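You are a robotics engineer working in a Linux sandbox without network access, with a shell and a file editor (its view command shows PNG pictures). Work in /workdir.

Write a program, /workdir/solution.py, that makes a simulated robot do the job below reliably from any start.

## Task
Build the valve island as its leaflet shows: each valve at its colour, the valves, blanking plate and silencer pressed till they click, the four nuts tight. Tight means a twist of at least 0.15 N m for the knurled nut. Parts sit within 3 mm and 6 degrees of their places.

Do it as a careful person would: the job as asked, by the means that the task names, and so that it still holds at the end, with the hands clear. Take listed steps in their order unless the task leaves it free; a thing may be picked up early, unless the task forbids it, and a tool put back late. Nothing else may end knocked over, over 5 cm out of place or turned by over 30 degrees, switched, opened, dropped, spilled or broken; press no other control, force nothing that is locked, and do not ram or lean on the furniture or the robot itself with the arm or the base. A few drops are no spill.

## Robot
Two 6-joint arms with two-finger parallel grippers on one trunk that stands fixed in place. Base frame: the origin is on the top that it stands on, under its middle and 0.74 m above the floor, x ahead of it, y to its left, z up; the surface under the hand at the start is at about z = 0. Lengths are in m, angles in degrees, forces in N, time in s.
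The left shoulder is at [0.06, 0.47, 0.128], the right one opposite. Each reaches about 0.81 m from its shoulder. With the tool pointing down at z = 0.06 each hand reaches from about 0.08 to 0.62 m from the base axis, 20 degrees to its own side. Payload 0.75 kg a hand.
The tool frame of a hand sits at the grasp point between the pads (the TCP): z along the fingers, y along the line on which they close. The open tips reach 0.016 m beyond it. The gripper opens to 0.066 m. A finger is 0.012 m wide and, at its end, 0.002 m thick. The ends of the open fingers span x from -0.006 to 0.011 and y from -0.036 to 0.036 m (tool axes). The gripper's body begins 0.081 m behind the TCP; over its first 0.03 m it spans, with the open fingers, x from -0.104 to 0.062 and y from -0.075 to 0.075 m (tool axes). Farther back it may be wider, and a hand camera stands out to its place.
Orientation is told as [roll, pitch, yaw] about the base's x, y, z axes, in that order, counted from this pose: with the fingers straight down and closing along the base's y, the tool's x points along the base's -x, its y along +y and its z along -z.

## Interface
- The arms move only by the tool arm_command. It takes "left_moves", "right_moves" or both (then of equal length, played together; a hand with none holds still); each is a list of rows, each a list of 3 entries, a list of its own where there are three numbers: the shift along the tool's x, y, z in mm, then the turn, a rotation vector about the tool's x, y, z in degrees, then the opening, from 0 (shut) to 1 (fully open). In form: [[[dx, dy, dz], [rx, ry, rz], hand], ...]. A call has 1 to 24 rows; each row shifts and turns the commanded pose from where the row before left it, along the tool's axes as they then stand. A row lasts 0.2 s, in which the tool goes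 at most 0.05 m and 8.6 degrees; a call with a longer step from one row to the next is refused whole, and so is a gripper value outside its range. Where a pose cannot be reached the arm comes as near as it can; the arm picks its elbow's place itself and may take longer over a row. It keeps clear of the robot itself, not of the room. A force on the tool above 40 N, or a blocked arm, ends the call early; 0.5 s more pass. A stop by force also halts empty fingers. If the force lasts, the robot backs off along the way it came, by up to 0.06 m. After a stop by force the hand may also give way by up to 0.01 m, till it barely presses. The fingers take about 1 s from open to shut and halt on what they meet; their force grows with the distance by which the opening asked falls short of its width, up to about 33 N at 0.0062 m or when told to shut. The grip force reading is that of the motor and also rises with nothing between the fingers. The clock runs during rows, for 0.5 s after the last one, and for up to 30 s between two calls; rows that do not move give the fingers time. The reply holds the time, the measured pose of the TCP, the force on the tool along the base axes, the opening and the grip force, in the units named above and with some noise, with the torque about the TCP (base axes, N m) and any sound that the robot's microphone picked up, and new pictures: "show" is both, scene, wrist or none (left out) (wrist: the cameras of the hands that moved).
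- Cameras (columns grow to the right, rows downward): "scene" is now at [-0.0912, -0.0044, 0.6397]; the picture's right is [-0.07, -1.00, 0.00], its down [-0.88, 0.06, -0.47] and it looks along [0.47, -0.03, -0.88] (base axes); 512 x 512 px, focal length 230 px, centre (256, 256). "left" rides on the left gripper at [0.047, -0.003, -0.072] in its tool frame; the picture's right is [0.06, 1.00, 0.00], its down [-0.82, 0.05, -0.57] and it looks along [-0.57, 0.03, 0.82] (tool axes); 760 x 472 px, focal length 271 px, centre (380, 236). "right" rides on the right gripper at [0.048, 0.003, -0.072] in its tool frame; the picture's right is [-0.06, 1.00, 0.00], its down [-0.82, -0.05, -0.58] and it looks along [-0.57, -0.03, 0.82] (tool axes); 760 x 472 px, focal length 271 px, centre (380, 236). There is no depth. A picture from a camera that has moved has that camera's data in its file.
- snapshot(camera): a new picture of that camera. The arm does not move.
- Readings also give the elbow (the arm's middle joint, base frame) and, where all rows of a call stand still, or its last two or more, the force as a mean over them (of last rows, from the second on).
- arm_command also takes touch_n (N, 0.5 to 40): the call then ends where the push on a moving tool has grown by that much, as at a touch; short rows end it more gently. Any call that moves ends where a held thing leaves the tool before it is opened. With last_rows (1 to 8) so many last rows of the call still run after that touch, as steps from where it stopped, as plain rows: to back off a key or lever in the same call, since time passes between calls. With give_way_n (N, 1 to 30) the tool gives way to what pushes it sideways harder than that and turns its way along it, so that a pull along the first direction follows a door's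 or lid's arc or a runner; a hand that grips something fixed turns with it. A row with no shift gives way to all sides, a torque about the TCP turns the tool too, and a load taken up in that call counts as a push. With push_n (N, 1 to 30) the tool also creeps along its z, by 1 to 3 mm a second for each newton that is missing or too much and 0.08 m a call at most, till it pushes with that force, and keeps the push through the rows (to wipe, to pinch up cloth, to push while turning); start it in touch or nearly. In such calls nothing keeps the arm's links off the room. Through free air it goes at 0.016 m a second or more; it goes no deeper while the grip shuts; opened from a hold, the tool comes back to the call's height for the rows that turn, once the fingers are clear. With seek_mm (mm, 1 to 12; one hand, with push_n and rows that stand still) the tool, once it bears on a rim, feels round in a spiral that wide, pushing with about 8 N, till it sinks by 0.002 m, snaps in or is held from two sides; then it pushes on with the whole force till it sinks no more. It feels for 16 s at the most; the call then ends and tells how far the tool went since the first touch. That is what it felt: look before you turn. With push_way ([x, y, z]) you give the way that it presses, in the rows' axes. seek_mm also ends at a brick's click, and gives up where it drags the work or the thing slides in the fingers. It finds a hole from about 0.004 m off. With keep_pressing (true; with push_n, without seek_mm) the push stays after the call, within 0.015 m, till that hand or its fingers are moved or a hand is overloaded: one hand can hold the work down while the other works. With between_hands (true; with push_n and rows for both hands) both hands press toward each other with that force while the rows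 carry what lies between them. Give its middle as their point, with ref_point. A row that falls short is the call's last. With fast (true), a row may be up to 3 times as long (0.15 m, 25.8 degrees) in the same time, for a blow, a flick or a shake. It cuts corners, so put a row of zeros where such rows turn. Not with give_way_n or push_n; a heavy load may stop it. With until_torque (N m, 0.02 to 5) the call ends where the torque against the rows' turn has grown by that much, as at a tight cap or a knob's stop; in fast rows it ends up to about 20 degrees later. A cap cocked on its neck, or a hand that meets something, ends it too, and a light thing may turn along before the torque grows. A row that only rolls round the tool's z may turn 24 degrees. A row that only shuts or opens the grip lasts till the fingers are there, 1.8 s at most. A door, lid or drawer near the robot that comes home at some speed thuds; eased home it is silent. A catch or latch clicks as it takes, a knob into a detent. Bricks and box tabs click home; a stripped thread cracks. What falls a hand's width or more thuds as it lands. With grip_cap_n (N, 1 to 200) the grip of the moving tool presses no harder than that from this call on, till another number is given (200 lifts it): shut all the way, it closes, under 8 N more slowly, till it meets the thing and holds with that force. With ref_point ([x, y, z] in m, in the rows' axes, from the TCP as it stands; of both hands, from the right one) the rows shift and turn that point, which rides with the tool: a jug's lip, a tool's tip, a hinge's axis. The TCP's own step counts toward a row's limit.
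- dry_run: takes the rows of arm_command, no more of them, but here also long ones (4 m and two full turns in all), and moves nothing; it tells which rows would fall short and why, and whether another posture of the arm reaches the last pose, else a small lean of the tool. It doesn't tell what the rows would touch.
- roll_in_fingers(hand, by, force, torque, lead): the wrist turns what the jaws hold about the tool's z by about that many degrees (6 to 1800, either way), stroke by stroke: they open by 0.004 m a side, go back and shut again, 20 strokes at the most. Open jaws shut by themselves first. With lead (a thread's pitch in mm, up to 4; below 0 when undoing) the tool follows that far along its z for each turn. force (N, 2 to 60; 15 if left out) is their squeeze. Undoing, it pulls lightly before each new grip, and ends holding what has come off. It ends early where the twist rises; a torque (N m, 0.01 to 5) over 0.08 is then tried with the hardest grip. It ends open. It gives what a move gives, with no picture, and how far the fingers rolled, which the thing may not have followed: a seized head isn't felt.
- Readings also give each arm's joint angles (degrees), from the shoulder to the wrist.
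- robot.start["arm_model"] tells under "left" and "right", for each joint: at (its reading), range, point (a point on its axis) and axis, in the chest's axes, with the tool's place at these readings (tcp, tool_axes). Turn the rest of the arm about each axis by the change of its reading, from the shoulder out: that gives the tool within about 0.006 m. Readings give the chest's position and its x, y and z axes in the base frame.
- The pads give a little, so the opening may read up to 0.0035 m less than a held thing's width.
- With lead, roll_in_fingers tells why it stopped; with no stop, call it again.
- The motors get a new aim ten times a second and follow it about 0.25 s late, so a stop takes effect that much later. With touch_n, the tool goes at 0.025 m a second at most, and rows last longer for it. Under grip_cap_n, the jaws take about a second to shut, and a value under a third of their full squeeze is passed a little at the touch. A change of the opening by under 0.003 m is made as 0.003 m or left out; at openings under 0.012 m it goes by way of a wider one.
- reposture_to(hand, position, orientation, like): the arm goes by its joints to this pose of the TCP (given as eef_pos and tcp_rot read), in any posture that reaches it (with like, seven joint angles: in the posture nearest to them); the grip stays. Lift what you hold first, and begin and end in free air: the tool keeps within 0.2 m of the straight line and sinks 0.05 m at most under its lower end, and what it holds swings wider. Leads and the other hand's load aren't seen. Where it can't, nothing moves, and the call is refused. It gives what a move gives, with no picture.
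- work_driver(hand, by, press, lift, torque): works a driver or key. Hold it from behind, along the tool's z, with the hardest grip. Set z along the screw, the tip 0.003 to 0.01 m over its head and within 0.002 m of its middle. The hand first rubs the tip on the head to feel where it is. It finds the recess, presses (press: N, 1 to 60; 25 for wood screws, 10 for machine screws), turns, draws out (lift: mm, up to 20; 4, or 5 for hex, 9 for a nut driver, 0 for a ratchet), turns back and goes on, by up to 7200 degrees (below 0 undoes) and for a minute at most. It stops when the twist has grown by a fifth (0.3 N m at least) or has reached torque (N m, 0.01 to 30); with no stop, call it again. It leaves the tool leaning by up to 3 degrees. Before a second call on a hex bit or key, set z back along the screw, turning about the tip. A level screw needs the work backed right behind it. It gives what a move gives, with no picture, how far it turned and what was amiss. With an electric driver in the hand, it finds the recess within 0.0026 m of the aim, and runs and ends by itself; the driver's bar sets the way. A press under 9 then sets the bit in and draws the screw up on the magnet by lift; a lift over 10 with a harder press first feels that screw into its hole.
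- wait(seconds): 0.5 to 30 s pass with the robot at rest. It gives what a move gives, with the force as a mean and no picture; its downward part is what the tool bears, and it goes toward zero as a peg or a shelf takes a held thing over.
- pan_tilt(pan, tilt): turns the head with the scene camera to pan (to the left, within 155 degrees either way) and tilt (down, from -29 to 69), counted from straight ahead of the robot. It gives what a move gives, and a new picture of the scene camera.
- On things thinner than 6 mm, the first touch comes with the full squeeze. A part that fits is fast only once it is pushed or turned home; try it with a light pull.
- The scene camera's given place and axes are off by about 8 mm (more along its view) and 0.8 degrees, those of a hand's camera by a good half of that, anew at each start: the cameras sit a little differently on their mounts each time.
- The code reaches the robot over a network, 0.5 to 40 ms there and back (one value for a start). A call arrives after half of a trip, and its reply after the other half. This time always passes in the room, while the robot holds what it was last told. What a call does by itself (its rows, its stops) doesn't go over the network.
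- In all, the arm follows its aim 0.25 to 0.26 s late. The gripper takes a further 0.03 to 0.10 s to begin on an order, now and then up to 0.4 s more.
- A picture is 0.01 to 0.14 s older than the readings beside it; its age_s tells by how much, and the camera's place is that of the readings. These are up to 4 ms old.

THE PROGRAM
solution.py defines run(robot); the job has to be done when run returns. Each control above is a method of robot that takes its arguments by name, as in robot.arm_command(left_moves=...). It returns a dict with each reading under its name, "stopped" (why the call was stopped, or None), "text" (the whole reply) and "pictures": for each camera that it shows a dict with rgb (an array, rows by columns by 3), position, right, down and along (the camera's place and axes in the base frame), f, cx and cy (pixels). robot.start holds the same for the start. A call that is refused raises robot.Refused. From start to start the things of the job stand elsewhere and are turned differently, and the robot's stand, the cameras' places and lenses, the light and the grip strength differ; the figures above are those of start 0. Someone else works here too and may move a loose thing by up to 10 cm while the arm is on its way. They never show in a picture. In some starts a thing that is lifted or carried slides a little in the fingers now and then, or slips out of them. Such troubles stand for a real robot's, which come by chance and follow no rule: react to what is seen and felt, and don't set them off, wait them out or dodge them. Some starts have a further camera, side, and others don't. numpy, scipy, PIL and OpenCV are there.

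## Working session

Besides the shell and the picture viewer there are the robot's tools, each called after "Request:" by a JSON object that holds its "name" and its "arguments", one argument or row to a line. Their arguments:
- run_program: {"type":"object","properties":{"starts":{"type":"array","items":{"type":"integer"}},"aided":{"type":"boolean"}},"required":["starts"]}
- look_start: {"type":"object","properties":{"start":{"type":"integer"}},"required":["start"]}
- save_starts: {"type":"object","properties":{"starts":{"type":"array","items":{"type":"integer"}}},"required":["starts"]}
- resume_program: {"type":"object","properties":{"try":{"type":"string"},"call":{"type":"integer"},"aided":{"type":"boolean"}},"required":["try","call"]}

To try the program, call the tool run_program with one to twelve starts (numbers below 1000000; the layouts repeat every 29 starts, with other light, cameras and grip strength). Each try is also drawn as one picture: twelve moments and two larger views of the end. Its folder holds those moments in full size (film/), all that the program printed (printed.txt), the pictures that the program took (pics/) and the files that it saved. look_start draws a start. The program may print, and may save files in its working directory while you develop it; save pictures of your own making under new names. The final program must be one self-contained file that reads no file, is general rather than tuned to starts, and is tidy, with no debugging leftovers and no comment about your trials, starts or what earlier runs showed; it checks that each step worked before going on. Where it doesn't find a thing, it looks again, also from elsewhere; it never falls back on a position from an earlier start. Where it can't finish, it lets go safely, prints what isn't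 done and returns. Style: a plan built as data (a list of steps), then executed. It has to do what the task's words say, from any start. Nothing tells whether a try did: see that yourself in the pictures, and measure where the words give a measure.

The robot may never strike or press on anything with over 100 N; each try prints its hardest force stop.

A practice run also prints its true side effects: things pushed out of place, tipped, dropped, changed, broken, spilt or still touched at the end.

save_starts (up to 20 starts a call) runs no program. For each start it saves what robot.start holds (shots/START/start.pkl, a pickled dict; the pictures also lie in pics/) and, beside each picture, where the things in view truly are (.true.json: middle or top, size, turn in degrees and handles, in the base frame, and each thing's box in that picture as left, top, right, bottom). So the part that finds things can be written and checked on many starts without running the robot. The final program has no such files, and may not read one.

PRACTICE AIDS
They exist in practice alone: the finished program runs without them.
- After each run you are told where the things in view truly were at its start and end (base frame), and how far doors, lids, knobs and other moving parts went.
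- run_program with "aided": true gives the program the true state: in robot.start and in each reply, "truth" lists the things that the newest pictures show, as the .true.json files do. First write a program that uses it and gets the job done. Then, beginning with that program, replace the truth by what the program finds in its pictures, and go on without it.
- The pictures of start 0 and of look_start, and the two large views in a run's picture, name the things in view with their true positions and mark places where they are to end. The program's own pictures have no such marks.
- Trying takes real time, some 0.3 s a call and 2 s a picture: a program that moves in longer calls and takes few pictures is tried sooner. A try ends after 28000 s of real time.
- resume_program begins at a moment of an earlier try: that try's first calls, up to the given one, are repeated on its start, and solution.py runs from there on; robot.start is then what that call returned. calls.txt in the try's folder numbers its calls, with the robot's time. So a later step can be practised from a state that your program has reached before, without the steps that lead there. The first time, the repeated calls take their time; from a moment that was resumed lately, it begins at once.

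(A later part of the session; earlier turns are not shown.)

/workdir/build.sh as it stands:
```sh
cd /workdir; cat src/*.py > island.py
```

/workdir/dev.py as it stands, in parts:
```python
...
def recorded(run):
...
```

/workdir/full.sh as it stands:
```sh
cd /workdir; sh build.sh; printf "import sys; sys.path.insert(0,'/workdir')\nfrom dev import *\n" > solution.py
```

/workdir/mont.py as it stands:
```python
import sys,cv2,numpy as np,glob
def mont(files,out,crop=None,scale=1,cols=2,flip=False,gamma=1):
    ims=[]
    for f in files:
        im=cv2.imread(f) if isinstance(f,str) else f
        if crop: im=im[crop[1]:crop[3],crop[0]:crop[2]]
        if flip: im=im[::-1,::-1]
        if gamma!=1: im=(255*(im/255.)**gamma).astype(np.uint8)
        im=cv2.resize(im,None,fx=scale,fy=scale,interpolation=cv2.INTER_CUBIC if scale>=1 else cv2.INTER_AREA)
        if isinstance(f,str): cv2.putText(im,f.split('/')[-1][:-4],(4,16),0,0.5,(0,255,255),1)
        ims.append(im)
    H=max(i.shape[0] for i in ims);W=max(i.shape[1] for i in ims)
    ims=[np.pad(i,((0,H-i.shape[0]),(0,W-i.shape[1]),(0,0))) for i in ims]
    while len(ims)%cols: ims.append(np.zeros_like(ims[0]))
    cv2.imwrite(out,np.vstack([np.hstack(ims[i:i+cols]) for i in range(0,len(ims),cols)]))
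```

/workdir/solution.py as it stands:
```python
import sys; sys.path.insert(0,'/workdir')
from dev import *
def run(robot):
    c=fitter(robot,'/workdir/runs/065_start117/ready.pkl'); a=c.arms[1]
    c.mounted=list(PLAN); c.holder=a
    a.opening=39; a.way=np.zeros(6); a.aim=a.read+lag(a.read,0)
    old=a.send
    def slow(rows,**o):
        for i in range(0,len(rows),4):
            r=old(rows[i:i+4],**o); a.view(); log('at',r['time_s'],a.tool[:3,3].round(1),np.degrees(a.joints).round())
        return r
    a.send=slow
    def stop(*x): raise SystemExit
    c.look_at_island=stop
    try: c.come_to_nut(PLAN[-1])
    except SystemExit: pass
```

Request:
{"name": "resume_program", "arguments": {
  "try": "065_start117",
  "call": 1291
}}

```text
start 117: the program crashed; ended at 2194 s after 0 calls; force stops 0; side effects: none; picture: runs/069_start117/film.png
truly, at the start (base frame, m): valve manifold middle [0.185, -0.215, 0.025], turned 113.0 degrees; solenoid coil middle [0.356, -0.165, 0.014], turned -81.0 degrees; solenoid coil middle [0.468, -0.172, 0.014], turned -6.0 degrees; solenoid coil middle [0.377, -0.32, 0.014], turned -164.0 degrees; solenoid coil middle [0.242, -0.457, 0.014], turned -10.0 degrees; red valve middle [0.318, 0.309, 0.036], turned -109.0 degrees; knurled nut middle [0.172, 0.134, 0.007], turned -73.0 degrees; green valve middle [0.341, 0.068, 0.015], turned -167.0 degrees; knurled nut middle [0.43, 0.117, 0.007], turned 94.0 degrees; yellow valve middle [0.189, 0.341, 0.015], turned 57.0 degrees; knurled nut middle [0.32, 0.147, 0.007], turned -75.0 degrees; blue valve middle [0.061, 0.145, 0.015], turned -21.0 degrees; knurled nut middle [0.447, 0.411, 0.007], turned 77.0 degrees; silencer middle [0.443, -0.411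, 0.009], turned -79.0 degrees; blanking plate middle [0.432, -0.254, 0.01], turned -78.0 degrees; valve island leaflet middle [0.627, -0.054, 0.133], turned -92.0 degrees
truly, at the end (base frame, m): valve manifold middle [0.185, -0.215, 0.025], turned 114.0 degrees; solenoid coil middle [0.206, -0.322, 0.08], turned 113.0 degrees; solenoid coil middle [0.167, -0.233, 0.08], turned 112.0 degrees; solenoid coil middle [0.187, -0.278, 0.08], turned 113.0 degrees; solenoid coil middle [0.149, -0.188, 0.08], turned 112.0 degrees; red valve middle [0.224, -0.313, 0.07], turned 113.0 degrees; knurled nut middle [0.212, -0.319, 0.101], turned 19.0 degrees; green valve middle [0.205, -0.269, 0.07], turned 113.0 degrees; knurled nut middle [0.173, -0.231, 0.101], turned -148.0 degrees; yellow valve middle [0.186, -0.225, 0.07], turned 113.0 degrees; knurled nut middle [0.192, -0.275, 0.101], turned 29.0 degrees; blue valve middle [0.167, -0.181, 0.07], turned 113.0 degrees; knurled nut middle [0.154, -0.187, 0.109], turned -113.0 degrees; silencer middle [0.121, -0.095, 0.063], turned -151.0 degrees; blanking plate middle [0.148, -0.137, 0.044], turned 114.0 degrees; silencer holder middle [0.38, -0.405, 0.009], turned -90.0 degrees
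Traceback (most recent call last):
  File "solution.py", line 15, in run
    try: c.come_to_nut(PLAN[-1])
         ~~~~~~~~~~~~~^^^^^^^^^^
  File "/workdir/island.py", line 2082, in come_to_nut
    tips = np.add(step.seat, Z * (self.nut_height(step) + NUT_GRIP - TIPS[2]))
                                  ~~~~~~~~~~~~~~~^^^^^^
  File "/workdir/island.py", line 2133, in nut_height
    return max(step.rest - PITCH * self.turns[step], 0)
                                   ~~~~~~~~~~^^^^^^
KeyError: Step(stage=4, name='blue nut', kind='nut', seat=(34, 14.0, 94.0), depth=12, rest=7.5, lean=16, presses=(), finish=<function Builder.fasten at 0x7f6774bf09a0>, after='blue coil')
```

```bash
cd /workdir && sed -i 's/c.mounted=list(PLAN); c.holder=a/c.mounted=list(PLAN); c.holder=a; c.turns[PLAN[-1]]=0.0/' solution.py
```

```text
(no output)
```

Request:
{"name": "resume_program", "arguments": {
  "try": "065_start117",
  "call": 1291
}}

```text
start 117: the program ran to its end; ended at 2207 s after 21 calls; force stops 0; side effects: none; picture: runs/070_start117/film.png
truly, at the start (base frame, m): valve manifold middle [0.185, -0.215, 0.025], turned 113.0 degrees; solenoid coil middle [0.356, -0.165, 0.014], turned -81.0 degrees; solenoid coil middle [0.468, -0.172, 0.014], turned -6.0 degrees; solenoid coil middle [0.377, -0.32, 0.014], turned -164.0 degrees; solenoid coil middle [0.242, -0.457, 0.014], turned -10.0 degrees; red valve middle [0.318, 0.309, 0.036], turned -109.0 degrees; knurled nut middle [0.172, 0.134, 0.007], turned -73.0 degrees; green valve middle [0.341, 0.068, 0.015], turned -167.0 degrees; knurled nut middle [0.43, 0.117, 0.007], turned 94.0 degrees; yellow valve middle [0.189, 0.341, 0.015], turned 57.0 degrees; knurled nut middle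 [0.32, 0.147, 0.007], turned -75.0 degrees; blue valve middle [0.061, 0.145, 0.015], turned -21.0 degrees; knurled nut middle [0.447, 0.411, 0.007], turned 77.0 degrees; silencer middle [0.443, -0.411, 0.009], turned -79.0 degrees; blanking plate middle [0.432, -0.254, 0.01], turned -78.0 degrees; valve island leaflet middle [0.627, -0.054, 0.133], turned -92.0 degrees
truly, at the end (base frame, m): valve manifold middle [0.185, -0.215, 0.025], turned 114.0 degrees; solenoid coil middle [0.206, -0.322, 0.08], turned 113.0 degrees; solenoid coil middle [0.167, -0.233, 0.08], turned 112.0 degrees; solenoid coil middle [0.187, -0.278, 0.08], turned 113.0 degrees; solenoid coil middle [0.149, -0.188, 0.08], turned 112.0 degrees; red valve middle [0.224, -0.313, 0.07], turned 113.0 degrees; knurled nut middle [0.212, -0.319, 0.101], turned 19.0 degrees; green valve middle [0.205, -0.269, 0.07], turned 113.0 degrees; knurled nut middle [0.173, -0.231, 0.101], turned -148.0 degrees; yellow valve middle [0.186, -0.225, 0.07], turned 113.0 degrees; knurled nut middle [0.192, -0.275, 0.101], turned 29.0 degrees; blue valve middle [0.167, -0.181, 0.07], turned 113.0 degrees; knurled nut middle [0.154, -0.187, 0.109], turned -113.0 degrees; silencer middle [0.121, -0.095, 0.063], turned -151.0 degrees; blanking plate middle [0.148, -0.137, 0.044], turned 114.0 degrees
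```

```bash
cd /workdir && grep -v "#view" runs/070_start117/out.txt; ls runs/065_start117/film | head -20; python - <<'E'
from dev import *
rows=recorded('runs/065_start117')
for i in (54,55): print(rows[i]['tool'][:3,3],np.degrees(rows[i]['read']).round())
E
```

```text
at 2195.7 [ 155.1 -184.9  180.1] [ 71. -10. 111.   0.  79.  48.]
at 2197.1 [ 155.2 -184.6  180.5] [ 72. -10. 111.   0.  79.  25.]
at 2198.4 [ 154.6 -184.1  180.4] [ 72. -10. 111.   0.  79.   2.]
at 2199.7 [ 154.7 -184.2  179.9] [ 72. -11. 111.   0.  78. -22.]
at 2201.1 [ 153.8 -184.6  178.7] [ 72. -10. 111.   0.  78. -45.]
at 2202.4 [ 153.3 -184.6  176.5] [ 72. -10. 112.   0.  78. -69.]
at 2203.7 [ 153.1 -185.6  175.2] [ 72. -10. 112.   0.  78. -92.]
at 2205.1 [ 153.2 -185.7  174.2] [  72.  -10.  112.    0.   78. -115.]
at 2206.4 [ 153.  -186.3  171.4] [  72.  -10.  113.    0.   77. -138.]
at 2207.3 [ 152.6 -186.2  170.6] [  72.  -10.  113.    0.   77. -144.]
00_1743s.png
01_1959s.png
02_1965s.png
03_2246s.png
04_2522s.png
05_2713s.png
06_2858s.png
07_3198s.png
08_3451s.png
09_3694s.png
10_3936s.png
11_4166s.png
[ 152.8  -184.5   130.39] [ 72.  -7. 117.  -2.  71.  50.]
[ 153.02 -186.06  165.65] [  72.  -10.  113.   -2.   77. -143.]
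```

```bash
cd /workdir && cat > solution.py <<'E'
def run(robot):
    print(robot.start['text'][-700:])
    robot.snapshot(camera='right'); robot.snapshot(camera='scene')
E
```

```text
(no output)
```

Request:
{"name": "resume_program", "arguments": {
  "try": "065_start117",
  "call": 1292
}}

```text
start 117: the program ran to its end; ended at 2200 s after 2 calls; force stops 0; side effects: none; picture: runs/071_start117/film.png
truly, at the start (base frame, m): valve manifold middle [0.185, -0.215, 0.025], turned 113.0 degrees; solenoid coil middle [0.356, -0.165, 0.014], turned -81.0 degrees; solenoid coil middle [0.468, -0.172, 0.014], turned -6.0 degrees; solenoid coil middle [0.377, -0.32, 0.014], turned -164.0 degrees; solenoid coil middle [0.242, -0.457, 0.014], turned -10.0 degrees; red valve middle [0.318, 0.309, 0.036], turned -109.0 degrees; knurled nut middle [0.172, 0.134, 0.007], turned -73.0 degrees; green valve middle [0.341, 0.068, 0.015], turned -167.0 degrees; knurled nut middle [0.43, 0.117, 0.007], turned 94.0 degrees; yellow valve middle [0.189, 0.341, 0.015], turned 57.0 degrees; knurled nut middle [0.32, 0.147, 0.007], turned -75.0 degrees; blue valve middle [0.061, 0.145, 0.015], turned -21.0 degrees; knurled nut middle [0.447, 0.411, 0.007], turned 77.0 degrees; silencer middle [0.443, -0.411, 0.009], turned -79.0 degrees; blanking plate middle [0.432, -0.254, 0.01], turned -78.0 degrees; valve island leaflet middle [0.627, -0.054, 0.133], turned -92.0 degrees
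truly, at the end (base frame, m): valve manifold middle [0.185, -0.215, 0.025], turned 114.0 degrees; solenoid coil middle [0.206, -0.322, 0.08], turned 113.0 degrees; solenoid coil middle [0.167, -0.233, 0.08], turned 112.0 degrees; solenoid coil middle [0.187, -0.278, 0.08], turned 113.0 degrees; solenoid coil middle [0.149, -0.188, 0.08], turned 112.0 degrees; green valve middle [0.205, -0.269, 0.07], turned 113.0 degrees; knurled nut middle [0.173, -0.231, 0.101], turned -148.0 degrees; yellow valve middle [0.186, -0.225, 0.07], turned 113.0 degrees; knurled nut middle [0.192, -0.275, 0.101], turned 29.0 degrees; blue valve middle [0.167, -0.181, 0.07], turned 113.0 degrees; knurled nut middle [0.154, -0.187, 0.109], turned -113.0 degrees; silencer middle [0.121, -0.095, 0.063], turned -151.0 degrees; blanking plate middle [0.148, -0.137, 0.044], turned 114.0 degrees; silencer holder middle [0.38, -0.405, 0.009], turned -90.0 degrees

left_ft_force: [1.5, 0.1, 0.4]
left_moment: [0.07, -0.07, 0.0]
left_finger_gap: 0.0473
left_gripper_force: 0.1
left_joint angles: [-0.1, -24.3, 0.0, 106.3, 0.7, 98.0, -0.4]
left_elbow: [-0.0091, 0.4701, 0.426]
right_eef_pos: [0.1576, -0.1884, 0.1723]
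right_tcp_rot: [0.2, 2.2, 163.0]
right_ft_force: [1.6, 1.8, 5.6]
right_moment: [-0.3, 0.13, -0.07]
right_finger_gap: 0.0392
right_gripper_force: 0.1
right_joint angles: [72.4, -10.3, 0.0, 112.2, -2.3, 78.2, -90.2]
right_elbow: [0.0609, -0.465, 0.4341]
right joints allow a turn about the tool's z of: [260.0, -80.0]
chest position: [-0.0, -0.0001, 0.1281]
chest axes: [[1.0, 0.0, 0.0], [0.0, 1.0, 0.0], [0.0, 0.0, 1.0]]
head pan, tilt: [-5.5, 61.5]
```

Request:
{"name": "resume_program", "arguments": {
  "try": "065_start117",
  "call": 1294
}}

```text
start 117: the program ran to its end; ended at 2202 s after 2 calls; force stops 0; side effects: none; picture: runs/072_start117/film.png
truly, at the start (base frame, m): valve manifold middle [0.185, -0.215, 0.025], turned 113.0 degrees; solenoid coil middle [0.356, -0.165, 0.014], turned -81.0 degrees; solenoid coil middle [0.468, -0.172, 0.014], turned -6.0 degrees; solenoid coil middle [0.377, -0.32, 0.014], turned -164.0 degrees; solenoid coil middle [0.242, -0.457, 0.014], turned -10.0 degrees; red valve middle [0.318, 0.309, 0.036], turned -109.0 degrees; knurled nut middle [0.172, 0.134, 0.007], turned -73.0 degrees; green valve middle [0.341, 0.068, 0.015], turned -167.0 degrees; knurled nut middle [0.43, 0.117, 0.007], turned 94.0 degrees; yellow valve middle [0.189, 0.341, 0.015], turned 57.0 degrees; knurled nut middle [0.32, 0.147, 0.007], turned -75.0 degrees; blue valve middle [0.061, 0.145, 0.015], turned -21.0 degrees; knurled nut middle [0.447, 0.411, 0.007], turned 77.0 degrees; silencer middle [0.443, -0.411, 0.009], turned -79.0 degrees; blanking plate middle [0.432, -0.254, 0.01], turned -78.0 degrees; valve island leaflet middle [0.627, -0.054, 0.133], turned -92.0 degrees
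truly, at the end (base frame, m): valve manifold middle [0.185, -0.215, 0.025], turned 114.0 degrees; solenoid coil middle [0.206, -0.322, 0.08], turned 113.0 degrees; solenoid coil middle [0.167, -0.233, 0.08], turned 112.0 degrees; solenoid coil middle [0.187, -0.278, 0.08], turned 113.0 degrees; solenoid coil middle [0.149, -0.188, 0.08], turned 112.0 degrees; red valve middle [0.224, -0.313, 0.07], turned 113.0 degrees; knurled nut middle [0.212, -0.319, 0.101], turned 19.0 degrees; green valve middle [0.205, -0.269, 0.07], turned 113.0 degrees; knurled nut middle [0.173, -0.231, 0.101], turned -148.0 degrees; yellow valve middle [0.186, -0.225, 0.07], turned 113.0 degrees; knurled nut middle [0.192, -0.275, 0.101], turned 29.0 degrees; blue valve middle [0.167, -0.181, 0.07], turned 113.0 degrees; knurled nut middle [0.154, -0.187, 0.109], turned -113.0 degrees; silencer middle [0.121, -0.095, 0.063], turned -151.0 degrees; blanking plate middle [0.148, -0.137, 0.044], turned 114.0 degrees
taken
```

```bash
cd /workdir && sh full.sh && rm -rf src_073 && cp -r src src_073
```

```text
(no output)
```

Request:
{"name": "run_program", "arguments": {
  "starts": [123,124,125,126,127,128,129,130]
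}}

```text
start 123: the program ran to its end; ended at 1757 s after 1130 calls; force stops 0; side effects: none; picture: runs/073_start123/film.png
truly, at the start (base frame, m): valve manifold middle [0.3, -0.118, 0.025], turned -86.0 degrees; solenoid coil middle [0.162, -0.151, 0.014], turned -62.0 degrees; solenoid coil middle [0.417, -0.137, 0.014], turned 5.0 degrees; solenoid coil middle [0.205, -0.461, 0.014], turned 37.0 degrees; solenoid coil middle [0.426, -0.505, 0.014], turned 90.0 degrees; red valve middle [0.363, 0.307, 0.015], turned -94.0 degrees; knurled nut middle [0.45, 0.219, 0.007], turned 160.0 degrees; green valve middle [0.137, 0.093, 0.015], turned -51.0 degrees; knurled nut middle [0.377, 0.191, 0.007], turned -112.0 degrees; yellow valve middle [0.096, 0.189, 0.015], turned 50.0 degrees; knurled nut middle [0.484, 0.317, 0.007], turned -112.0 degrees; blue valve middle [0.291, 0.162, 0.015], turned 124.0 degrees; knurled nut middle [0.367, 0.465, 0.007], turned -67.0 degrees; silencer middle [0.32, -0.415, 0.009], turned -121.0 degrees; blanking plate middle [0.202, -0.33, 0.01], turned 83.0 degrees; valve island leaflet middle [0.587, -0.127, 0.133], turned -79.0 degrees
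truly, at the end (base frame, m): valve manifold middle [0.3, -0.118, 0.025], turned -86.0 degrees; solenoid coil middle [0.319, -0.059, 0.08], turned -87.0 degrees; solenoid coil middle [0.315, -0.01, 0.08], turned -87.0 degrees; solenoid coil middle [0.326, -0.154, 0.08], turned -86.0 degrees; solenoid coil middle [0.322, -0.106, 0.08], turned -86.0 degrees; red valve middle [0.295, -0.012, 0.07], turned -86.0 degrees; knurled nut middle [0.316, -0.107, 0.101], turned 91.0 degrees; green valve middle [0.299, -0.06, 0.07], turned -86.0 degrees; knurled nut middle [0.313, -0.059, 0.101], turned 56.0 degrees; yellow valve middle [0.302, -0.108, 0.07], turned -86.0 degrees; knurled nut middle [0.309, -0.011, 0.101], turned 168.0 degrees; blue valve middle [0.306, -0.156, 0.07], turned -86.0 degrees; knurled nut middle [0.32, -0.155, 0.101], turned -130.0 degrees; silencer middle [0.321, -0.253, 0.063], turned 124.0 degrees; blanking plate middle [0.309, -0.204, 0.044], turned -86.0 degrees; silencer holder middle [0.38, -0.405, 0.009], turned -90.0 degrees

start 124: the program ran to its end; ended at 1756 s after 1106 calls; force stops 0; side effects: none; picture: runs/073_start124/film.png
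truly, at the start (base frame, m): valve manifold middle [0.33, -0.133, 0.025], turned -63.0 degrees; solenoid coil middle [0.252, -0.442, 0.014], turned -119.0 degrees; solenoid coil middle [0.182, -0.272, 0.014], turned -178.0 degrees; solenoid coil middle [0.251, -0.357, 0.014], turned 179.0 degrees; solenoid coil middle [0.184, -0.547, 0.014], turned -29.0 degrees; red valve middle [0.164, 0.258, 0.015], turned -155.0 degrees; knurled nut middle [0.411, 0.143, 0.007], turned 60.0 degrees; green valve middle [0.167, 0.138, 0.015], turned -16.0 degrees; knurled nut middle [0.384, 0.214, 0.007], turned -101.0 degrees; yellow valve middle [0.275, 0.341, 0.015], turned 148.0 degrees; knurled nut middle [0.52, 0.267, 0.007], turned -123.0 degrees; blue valve middle [0.295, 0.228, 0.015], turned 175.0 degrees; knurled nut middle [0.45, 0.281, 0.007], turned -103.0 degrees; silencer middle [0.41, -0.473, 0.009], turned -65.0 degrees; blanking plate middle [0.514, -0.366, 0.01], turned 8.0 degrees; valve island leaflet middle [0.604, -0.048, 0.133], turned -95.0 degrees
truly, at the end (base frame, m): valve manifold middle [0.33, -0.133, 0.025], turned -63.0 degrees; solenoid coil middle [0.325, -0.071, 0.08], turned -63.0 degrees; solenoid coil middle [0.346, -0.114, 0.08], turned -63.0 degrees; solenoid coil middle [0.303, -0.028, 0.08], turned -63.0 degrees; solenoid coil middle [0.368, -0.157, 0.08], turned -63.0 degrees; red valve middle [0.285, -0.038, 0.07], turned -63.0 degrees; knurled nut middle [0.341, -0.117, 0.101], turned 3.0 degrees; green valve middle [0.307, -0.08, 0.07], turned -64.0 degrees; knurled nut middle [0.319, -0.074, 0.101], turned 161.0 degrees; yellow valve middle [0.328, -0.123, 0.07], turned -63.0 degrees; knurled nut middle [0.362, -0.16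, 0.101], turned -116.0 degrees; blue valve middle [0.35, -0.166, 0.07], turned -63.0 degrees; knurled nut middle [0.298, -0.031, 0.101], turned -166.0 degrees; silencer middle [0.401, -0.25, 0.063], turned 165.0 degrees; blanking plate middle [0.371, -0.209, 0.044], turned -63.0 degrees; silencer holder middle [0.38, -0.405, 0.009], turned -90.0 degrees

start 125: the program ran to its end; ended at 1754 s after 1136 calls; force stops 0; side effects: none; picture: runs/073_start125/film.png
truly, at the start (base frame, m): valve manifold middle [0.338, -0.117, 0.025], turned 93.0 degrees; solenoid coil middle [0.096, -0.306, 0.014], turned 87.0 degrees; solenoid coil middle [0.324, -0.512, 0.014], turned -151.0 degrees; solenoid coil middle [0.211, -0.572, 0.014], turned -53.0 degrees; solenoid coil middle [0.204, -0.284, 0.014], turned -129.0 degrees; red valve middle [0.336, 0.281, 0.036], turned -116.0 degrees; knurled nut middle [0.402, 0.146, 0.007], turned -10.0 degrees; green valve middle [0.218, 0.153, 0.015], turned 96.0 degrees; knurled nut middle [0.309, 0.126, 0.007], turned -2.0 degrees; yellow valve middle [0.281, 0.421, 0.015], turned -122.0 degrees; knurled nut middle [0.46, 0.327, 0.007], turned 71.0 degrees; blue valve middle [0.322, 0.208, 0.015], turned -68.0 degrees; knurled nut middle [0.534, 0.391, 0.007], turned -178.0 degrees; silencer middle [0.274, -0.434, 0.009], turned -30.0 degrees; blanking plate middle [0.418, -0.33, 0.01], turned -176.0 degrees; valve island leaflet middle [0.621, -0.03, 0.133], turned -100.0 degrees
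truly, at the end (base frame, m): valve manifold middle [0.338, -0.117, 0.025], turned 93.0 degrees; solenoid coil middle [0.313, -0.08, 0.08], turned 93.0 degrees; solenoid coil middle [0.319, -0.175, 0.08], turned 93.0 degrees; solenoid coil middle [0.316, -0.128, 0.08], turned 93.0 degrees; solenoid coil middle [0.321, -0.223, 0.08], turned 93.0 degrees; red valve middle [0.341, -0.222, 0.07], turned 93.0 degrees; knurled nut middle [0.325, -0.175, 0.101], turned 101.0 degrees; green valve middle [0.339, -0.174, 0.07], turned 93.0 degrees; knurled nut middle [0.327, -0.223, 0.101], turned -71.0 degrees; yellow valve middle [0.336, -0.126, 0.07], turned 94.0 degrees; knurled nut middle [0.322, -0.127, 0.101], turned -178.0 degrees; blue valve middle [0.333, -0.079, 0.07], turned 93.0 degrees; knurled nut middle [0.319, -0.079, 0.101], turned -19.0 degrees; silencer middle [0.319, 0.019, 0.063], turned -179.0 degrees; blanking plate middle [0.33, -0.031, 0.044], turned 94.0 degrees; silencer holder middle [0.38, -0.405, 0.009], turned -90.0 degrees

start 126: the program ran to its end; ended at 1710 s after 1081 calls; force stops 0; side effects: none; picture: runs/073_start126/film.png
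truly, at the start (base frame, m): valve manifold middle [0.305, -0.044, 0.025], turned -87.0 degrees; solenoid coil middle [0.404, -0.146, 0.014], turned 128.0 degrees; solenoid coil middle [0.194, -0.001, 0.014], turned 55.0 degrees; solenoid coil middle [0.166, -0.067, 0.014], turned -33.0 degrees; solenoid coil middle [0.455, -0.415, 0.014], turned -87.0 degrees; red valve middle [0.151, 0.301, 0.015], turned 142.0 degrees; knurled nut middle [0.319, 0.163, 0.007], turned -93.0 degrees; green valve middle [0.193, 0.184, 0.015], turned -130.0 degrees; knurled nut middle [0.353, 0.226, 0.007], turned -69.0 degrees; yellow valve middle [0.256, 0.479, 0.015], turned 137.0 degrees; knurled nut middle [0.433, 0.344, 0.007], turned 97.0 degrees; blue valve middle [0.284, 0.271, 0.015], turned 44.0 degrees; knurled nut middle [0.498, 0.423, 0.007], turned -57.0 degrees; silencer middle [0.287, -0.46, 0.009], turned -170.0 degrees; blanking plate middle [0.423, -0.247, 0.01], turned -11.0 degrees; silencer holder middle [0.38, -0.355, 0.009], turned -90.0 degrees
truly, at the end (base frame, m): valve manifold middle [0.304, -0.044, 0.025], turned -87.0 degrees; solenoid coil middle [0.33, -0.081, 0.08], turned -88.0 degrees; solenoid coil middle [0.327, -0.033, 0.08], turned -88.0 degrees; solenoid coil middle [0.323, 0.062, 0.08], turned -86.0 degrees; solenoid coil middle [0.325, 0.014, 0.08], turned -87.0 degrees; red valve middle [0.303, 0.062, 0.07], turned -87.0 degrees; knurled nut middle [0.319, 0.014, 0.101], turned 133.0 degrees; green valve middle [0.305, 0.014, 0.07], turned -87.0 degrees; knurled nut middle [0.321, -0.034, 0.101], turned 88.0 degrees; yellow valve middle [0.307, -0.034, 0.07], turned -88.0 degrees; knurled nut middle [0.317, 0.062, 0.101], turned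 -2.0 degrees; blue valve middle [0.309, -0.082, 0.07], turned -88.0 degrees; knurled nut middle [0.323, -0.082, 0.101], turned -40.0 degrees; silencer middle [0.322, -0.18, 0.063], turned 18.0 degrees; blanking plate middle [0.312, -0.131, 0.044], turned -87.0 degrees; silencer holder middle [0.38, -0.355, 0.009], turned -90.0 degrees

start 127: the program ran to its end; ended at 1726 s after 1074 calls; force stops 0; side effects: none; picture: runs/073_start127/film.png
truly, at the start (base frame, m): valve manifold middle [0.228, -0.113, 0.025], turned 89.0 degrees; solenoid coil middle [0.393, -0.204, 0.014], turned -62.0 degrees; solenoid coil middle [0.406, -0.288, 0.014], turned 70.0 degrees; solenoid coil middle [0.248, -0.317, 0.014], turned -179.0 degrees; solenoid coil middle [0.494, -0.475, 0.014], turned 95.0 degrees; red valve middle [0.131, 0.244, 0.015], turned -138.0 degrees; knurled nut middle [0.448, 0.004, 0.007], turned 161.0 degrees; green valve middle [0.257, 0.133, 0.015], turned 115.0 degrees; knurled nut middle [0.336, 0.199, 0.007], turned 63.0 degrees; yellow valve middle [0.223, 0.354, 0.015], turned 80.0 degrees; knurled nut middle [0.363, 0.295, 0.007], turned -1.0 degrees; blue valve middle [0.37, 0.11, 0.036], turned -104.0 degrees; knurled nut middle [0.285, 0.437, 0.007], turned 136.0 degrees; silencer middle [0.348, -0.289, 0.009], turned 108.0 degrees; blanking plate middle [0.455, -0.39, 0.01], turned -55.0 degrees; valve island leaflet middle [0.585, -0.047, 0.133], turned -90.0 degrees
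truly, at the end (base frame, m): valve manifold middle [0.228, -0.112, 0.025], turned 89.0 degrees; solenoid coil middle [0.203, -0.218, 0.08], turned 89.0 degrees; solenoid coil middle [0.204, -0.169, 0.08], turned 89.0 degrees; solenoid coil middle [0.205, -0.074, 0.08], turned 89.0 degrees; solenoid coil middle [0.204, -0.122, 0.08], turned 89.0 degrees; red valve middle [0.224, -0.218, 0.07], turned 89.0 degrees; knurled nut middle [0.21, -0.218, 0.101], turned -106.0 degrees; green valve middle [0.224, -0.17, 0.07], turned 89.0 degrees; knurled nut middle [0.21, -0.17, 0.101], turned 166.0 degrees; yellow valve middle [0.225, -0.122, 0.07], turned 89.0 degrees; knurled nut middle [0.211, -0.074, 0.101], turned -39.0 degrees; blue valve middle [0.225, -0.074, 0.07], turned 89.0 degrees; knurled nut middle [0.211, -0.122, 0.101], turned -73.0 degrees; silencer middle [0.219, 0.024, 0.063], turned -156.0 degrees; blanking plate middle [0.226, -0.026, 0.044], turned 89.0 degrees; silencer holder middle [0.38, -0.405, 0.009], turned -90.0 degrees

start 128: the program ran to its end; ended at 1750 s after 1120 calls; force stops 0; side effects: none; picture: runs/073_start128/film.png
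truly, at the start (base frame, m): valve manifold middle [0.309, -0.112, 0.025], turned -88.0 degrees; solenoid coil middle [0.398, -0.043, 0.014], turned 10.0 degrees; solenoid coil middle [0.171, -0.249, 0.014], turned -81.0 degrees; solenoid coil middle [0.185, -0.024, 0.014], turned -44.0 degrees; solenoid coil middle [0.411, -0.255, 0.014], turned -106.0 degrees; red valve middle [0.321, 0.299, 0.036], turned -65.0 degrees; knurled nut middle [0.401, 0.108, 0.007], turned -98.0 degrees; green valve middle [0.167, 0.091, 0.015], turned -61.0 degrees; knurled nut middle [0.466, 0.064, 0.007], turned -122.0 degrees; yellow valve middle [0.19, 0.273, 0.015], turned 70.0 degrees; knurled nut middle [0.478, 0.283, 0.007], turned 97.0 degrees; blue valve middle [0.33, 0.22, 0.036], turned -55.0 degrees; knurled nut middle [0.383, 0.411, 0.007], turned 110.0 degrees; silencer middle [0.323, -0.388, 0.009], turned -65.0 degrees; blanking plate middle [0.516, -0.418, 0.01], turned -117.0 degrees; valve island leaflet middle [0.629, -0.148, 0.133], turned -86.0 degrees
truly, at the end (base frame, m): valve manifold middle [0.309, -0.112, 0.025], turned -88.0 degrees; solenoid coil middle [0.333, -0.15, 0.08], turned -87.0 degrees; solenoid coil middle [0.332, -0.102, 0.08], turned -88.0 degrees; solenoid coil middle [0.33, -0.054, 0.08], turned -89.0 degrees; solenoid coil middle [0.329, -0.005, 0.08], turned -87.0 degrees; red valve middle [0.308, -0.006, 0.07], turned -88.0 degrees; knurled nut middle [0.326, -0.102, 0.101], turned 161.0 degrees; green valve middle [0.31, -0.054, 0.07], turned -88.0 degrees; knurled nut middle [0.328, -0.15, 0.101], turned 141.0 degrees; yellow valve middle [0.312, -0.102, 0.07], turned -88.0 degrees; knurled nut middle [0.322, -0.006,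 0.101], turned -49.0 degrees; blue valve middle [0.314, -0.15, 0.07], turned -88.0 degrees; knurled nut middle [0.324, -0.054, 0.101], turned -152.0 degrees; silencer middle [0.325, -0.248, 0.063], turned 142.0 degrees; blanking plate middle [0.315, -0.199, 0.045], turned -88.0 degrees; silencer holder middle [0.38, -0.405, 0.009], turned -90.0 degrees

start 129: the program ran to its end; ended at 1779 s after 1129 calls; force stops 0; side effects: none; picture: runs/073_start129/film.png
truly, at the start (base frame, m): valve manifold middle [0.341, -0.094, 0.025], turned -89.0 degrees; solenoid coil middle [0.478, -0.203, 0.014], turned 64.0 degrees; solenoid coil middle [0.32, -0.586, 0.014], turned -166.0 degrees; solenoid coil middle [0.188, -0.253, 0.014], turned 148.0 degrees; solenoid coil middle [0.399, -0.291, 0.014], turned 87.0 degrees; red valve middle [0.114, 0.225, 0.015], turned -78.0 degrees; knurled nut middle [0.464, -0.032, 0.007], turned -132.0 degrees; green valve middle [0.228, 0.04, 0.015], turned -103.0 degrees; knurled nut middle [0.354, 0.252, 0.007], turned -74.0 degrees; yellow valve middle [0.276, 0.341, 0.015], turned 119.0 degrees; knurled nut middle [0.334, 0.141, 0.007], turned 104.0 degrees; blue valve middle [0.269, 0.144, 0.036], turned -103.0 degrees; knurled nut middle [0.511, 0.309, 0.007], turned -137.0 degrees; silencer middle [0.466, -0.479, 0.009], turned 57.0 degrees; blanking plate middle [0.501, -0.401, 0.01], turned 71.0 degrees; valve island leaflet middle [0.636, -0.131, 0.133], turned -84.0 degrees
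truly, at the end (base frame, m): valve manifold middle [0.34, -0.094, 0.025], turned -89.0 degrees; solenoid coil middle [0.362, -0.035, 0.08], turned -89.0 degrees; solenoid coil middle [0.361, 0.013, 0.08], turned -88.0 degrees; solenoid coil middle [0.363, -0.084, 0.08], turned -89.0 degrees; solenoid coil middle [0.364, -0.132, 0.08], turned -89.0 degrees; red valve middle [0.341, 0.012, 0.07], turned -88.0 degrees; knurled nut middle [0.357, -0.084, 0.101], turned 136.0 degrees; green valve middle [0.342, -0.036, 0.07], turned -89.0 degrees; knurled nut middle [0.355, 0.012, 0.101], turned -155.0 degrees; yellow valve middle [0.343, -0.084, 0.07], turned -89.0 degrees; knurled nut middle [0.356, -0.036, 0.101], turned -66.0 degrees; blue valve middle [0.344, -0.132, 0.07], turned -89.0 degrees; knurled nut middle [0.358, -0.132, 0.101], turned 150.0 degrees; silencer middle [0.354, -0.23, 0.063], turned 142.0 degrees; blanking plate middle [0.345, -0.18, 0.044], turned -88.0 degrees; silencer holder middle [0.38, -0.405, 0.009], turned -90.0 degrees

start 130: the program ran to its end; ended at 1769 s after 1144 calls; force stops 0; side effects: none; picture: runs/073_start130/film.png
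truly, at the start (base frame, m): valve manifold middle [0.22, -0.122, 0.025], turned -54.0 degrees; solenoid coil middle [0.461, -0.336, 0.014], turned 31.0 degrees; solenoid coil middle [0.253, -0.33, 0.014], turned 166.0 degrees; solenoid coil middle [0.215, -0.543, 0.014], turned -158.0 degrees; solenoid coil middle [0.413, -0.547, 0.014], turned -82.0 degrees; red valve middle [0.338, 0.298, 0.015], turned -48.0 degrees; knurled nut middle [0.317, 0.106, 0.007], turned 98.0 degrees; green valve middle [0.421, 0.069, 0.015], turned 166.0 degrees; knurled nut middle [0.554, 0.125, 0.007], turned 82.0 degrees; yellow valve middle [0.32, 0.423, 0.015], turned 162.0 degrees; knurled nut middle [0.556, 0.239, 0.007], turned -149.0 degrees; blue valve middle [0.241, 0.165, 0.015], turned 169.0 degrees; knurled nut middle [0.524, 0.37, 0.007], turned 51.0 degrees; silencer middle [0.338, -0.327, 0.009], turned -43.0 degrees; blanking plate middle [0.408, -0.246, 0.01], turned 38.0 degrees; valve island leaflet middle [0.622, -0.185, 0.133], turned -84.0 degrees
truly, at the end (base frame, m): valve manifold middle [0.22, -0.122, 0.025], turned -54.0 degrees; solenoid coil middle [0.233, -0.1, 0.08], turned -54.0 degrees; solenoid coil middle [0.176, -0.023, 0.08], turned -54.0 degrees; solenoid coil middle [0.261, -0.14, 0.08], turned -53.0 degrees; solenoid coil middle [0.204, -0.062, 0.08], turned -54.0 degrees; red valve middle [0.16, -0.035, 0.07], turned -54.0 degrees; knurled nut middle [0.171, -0.027, 0.101], turned 49.0 degrees; green valve middle [0.188, -0.074, 0.07], turned -54.0 degrees; knurled nut middle [0.256, -0.143, 0.101], turned 22.0 degrees; yellow valve middle [0.216, -0.112, 0.07], turned -54.0 degrees; knurled nut middle [0.228, -0.104, 0.101],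 turned -88.0 degrees; blue valve middle [0.245, -0.151, 0.07], turned -54.0 degrees; knurled nut middle [0.199, -0.065, 0.101], turned 5.0 degrees; silencer middle [0.309, -0.226, 0.063], turned 177.0 degrees; blanking plate middle [0.273, -0.19, 0.044], turned -54.0 degrees; silencer holder middle [0.38, -0.405, 0.009], turned -90.0 degrees
```

```bash
cd /workdir && cat > chk.py <<'E'
import sys,glob,re
for f in sorted(glob.glob(f'runs/{sys.argv[1]}_*/out.txt')):
    t=open(f).read(); steps=re.split(r'STEP ',t)[1:]; out=[]
    for s in steps:
        name=s.split('\n')[0]
        if 'nut' in name:
            st=re.findall(r'stroke ([\d.-]+) ([\d.-]+)',s); out.append('/'.join(st[-1]) if st else '-')
        elif 'coil' not in name: out.append('c' if 'snap' in s else 'NOCLICK '+name)
    print(f.split('/')[1],' '.join(out),'| squared',t.count('squared'),'leaflet',re.findall(r'leaflet ([\d.]+)',t),'|',re.findall(r'TROUBLE (.{0,70})',t))
E
python chk.py 073; sh show.sh 073_start128 "STEP blanking" 22 | cut -c1-220
```

```text
073_start123 c c c c c c 6.09/0.39 6.07/0.38 6.05/0.4 6.07/0.43 | squared 0 leaflet ['0.59', '0.59'] | []
073_start124 c c c c c c 6.03/0.42 6.03/0.41 6.03/0.41 6.04/0.4 | squared 0 leaflet ['0.46', '0.57'] | []
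073_start125 c c c c c c 6.05/0.42 6.08/0.4 6.03/0.41 6.12/0.4 | squared 1 leaflet ['0.5', '0.57'] | []
073_start126 c c c c c c 6.16/0.3 6.04/0.36 6.08/0.36 6.09/0.36 | squared 0 leaflet ['0.59', '0.6'] | []
073_start127 c c c c c c 6.03/0.38 6.05/0.39 6.03/0.38 6.03/0.4 | squared 0 leaflet ['0.5', '0.6'] | []
073_start128 c c c c c c 6.21/0.4 6.07/0.41 6.11/0.41 6.07/0.45 | squared 0 leaflet ['0.5', '0.54'] | []
073_start129 c c c c c c 6.08/0.39 6.07/0.38 6.08/0.41 6.03/0.36 | squared 0 leaflet ['0.59', '0.58'] | []
073_start130 c c c c c c 6.05/0.47 6.1/0.42 6.07/0.42 6.1/0.4 | squared 0 leaflet ['0.58', '0.57'] | []
#62 STEP blanking plate
#63 identify [514 -412 0] blanking plate [518 -417 10] [1 8.6] 0.95
move blanking plate [518 -417 10] right 4.2 30 lean 15 None
#65 near 0.97 [-0.3 0.2 -0.4 0.2 0 0]
#66 gripped 0.96 109 [0.5 -0.1 -0.4 0.3 0 0]
#67 held 0.99 108 [0 0 0.1 0 0.1 0] island 0.72 155 [0.3 -1.5 -0.2 0 0 0.5] rel [-0.2 -0.1 29.9 -0.3 -0.1 -0.7]
#68 held 0.98 107 [0 0 0 0 0 0] island 0.69 129 [-0.1 0.2 0 0 0 0.1] rel [0.1 -0.7 16.6 0 0.2 -0.2]
 entry [-0.3 -0.4 13.9 -0.2 0.2 0.3]
 down blanking plate [0 -0.5 2.1 -0.1 0.4 -0.2]
 pressed 20 [3.1 3.5 26.7] 0 [313.3 -198.9 56.2]
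 ! 548.7 | heard: snap ([313.4, -198.9, 55.7], [-0.3, -2.8, 32.5], 29.2)
 pressed 30 [-0.3 -2.8 32.5] 1 [313.4 -198.9 55.8]
 ! 549.5 | heard: pop ([313.4, -198.7, 56.4], [-0.3, 0.5, 1.8], 29.2)
MARK blanking_plate 554.1
STEP red coil
#69 identify [411 -253 0] coil [413 -255 14] [1 7.8] 0.73
 identify [378 -232 0] red valve [356 -219 36] [0 0.2] 0.22
#70 identify [173 -250 0] coil [172 -250 14] [1 7.7] 0.7
#71 identify [187 -25 0] coil [185 -24 14] [1 7.7] 0.68
 identify [56 8 0] red valve [22 -3 15] [0 7.4] 0.18
move coil [413 -255 14] right 0.0 28 lean 0 None
#73 near 0.77 [-0.1 -0.2 0 -0.1 0.1 -0.2]
```

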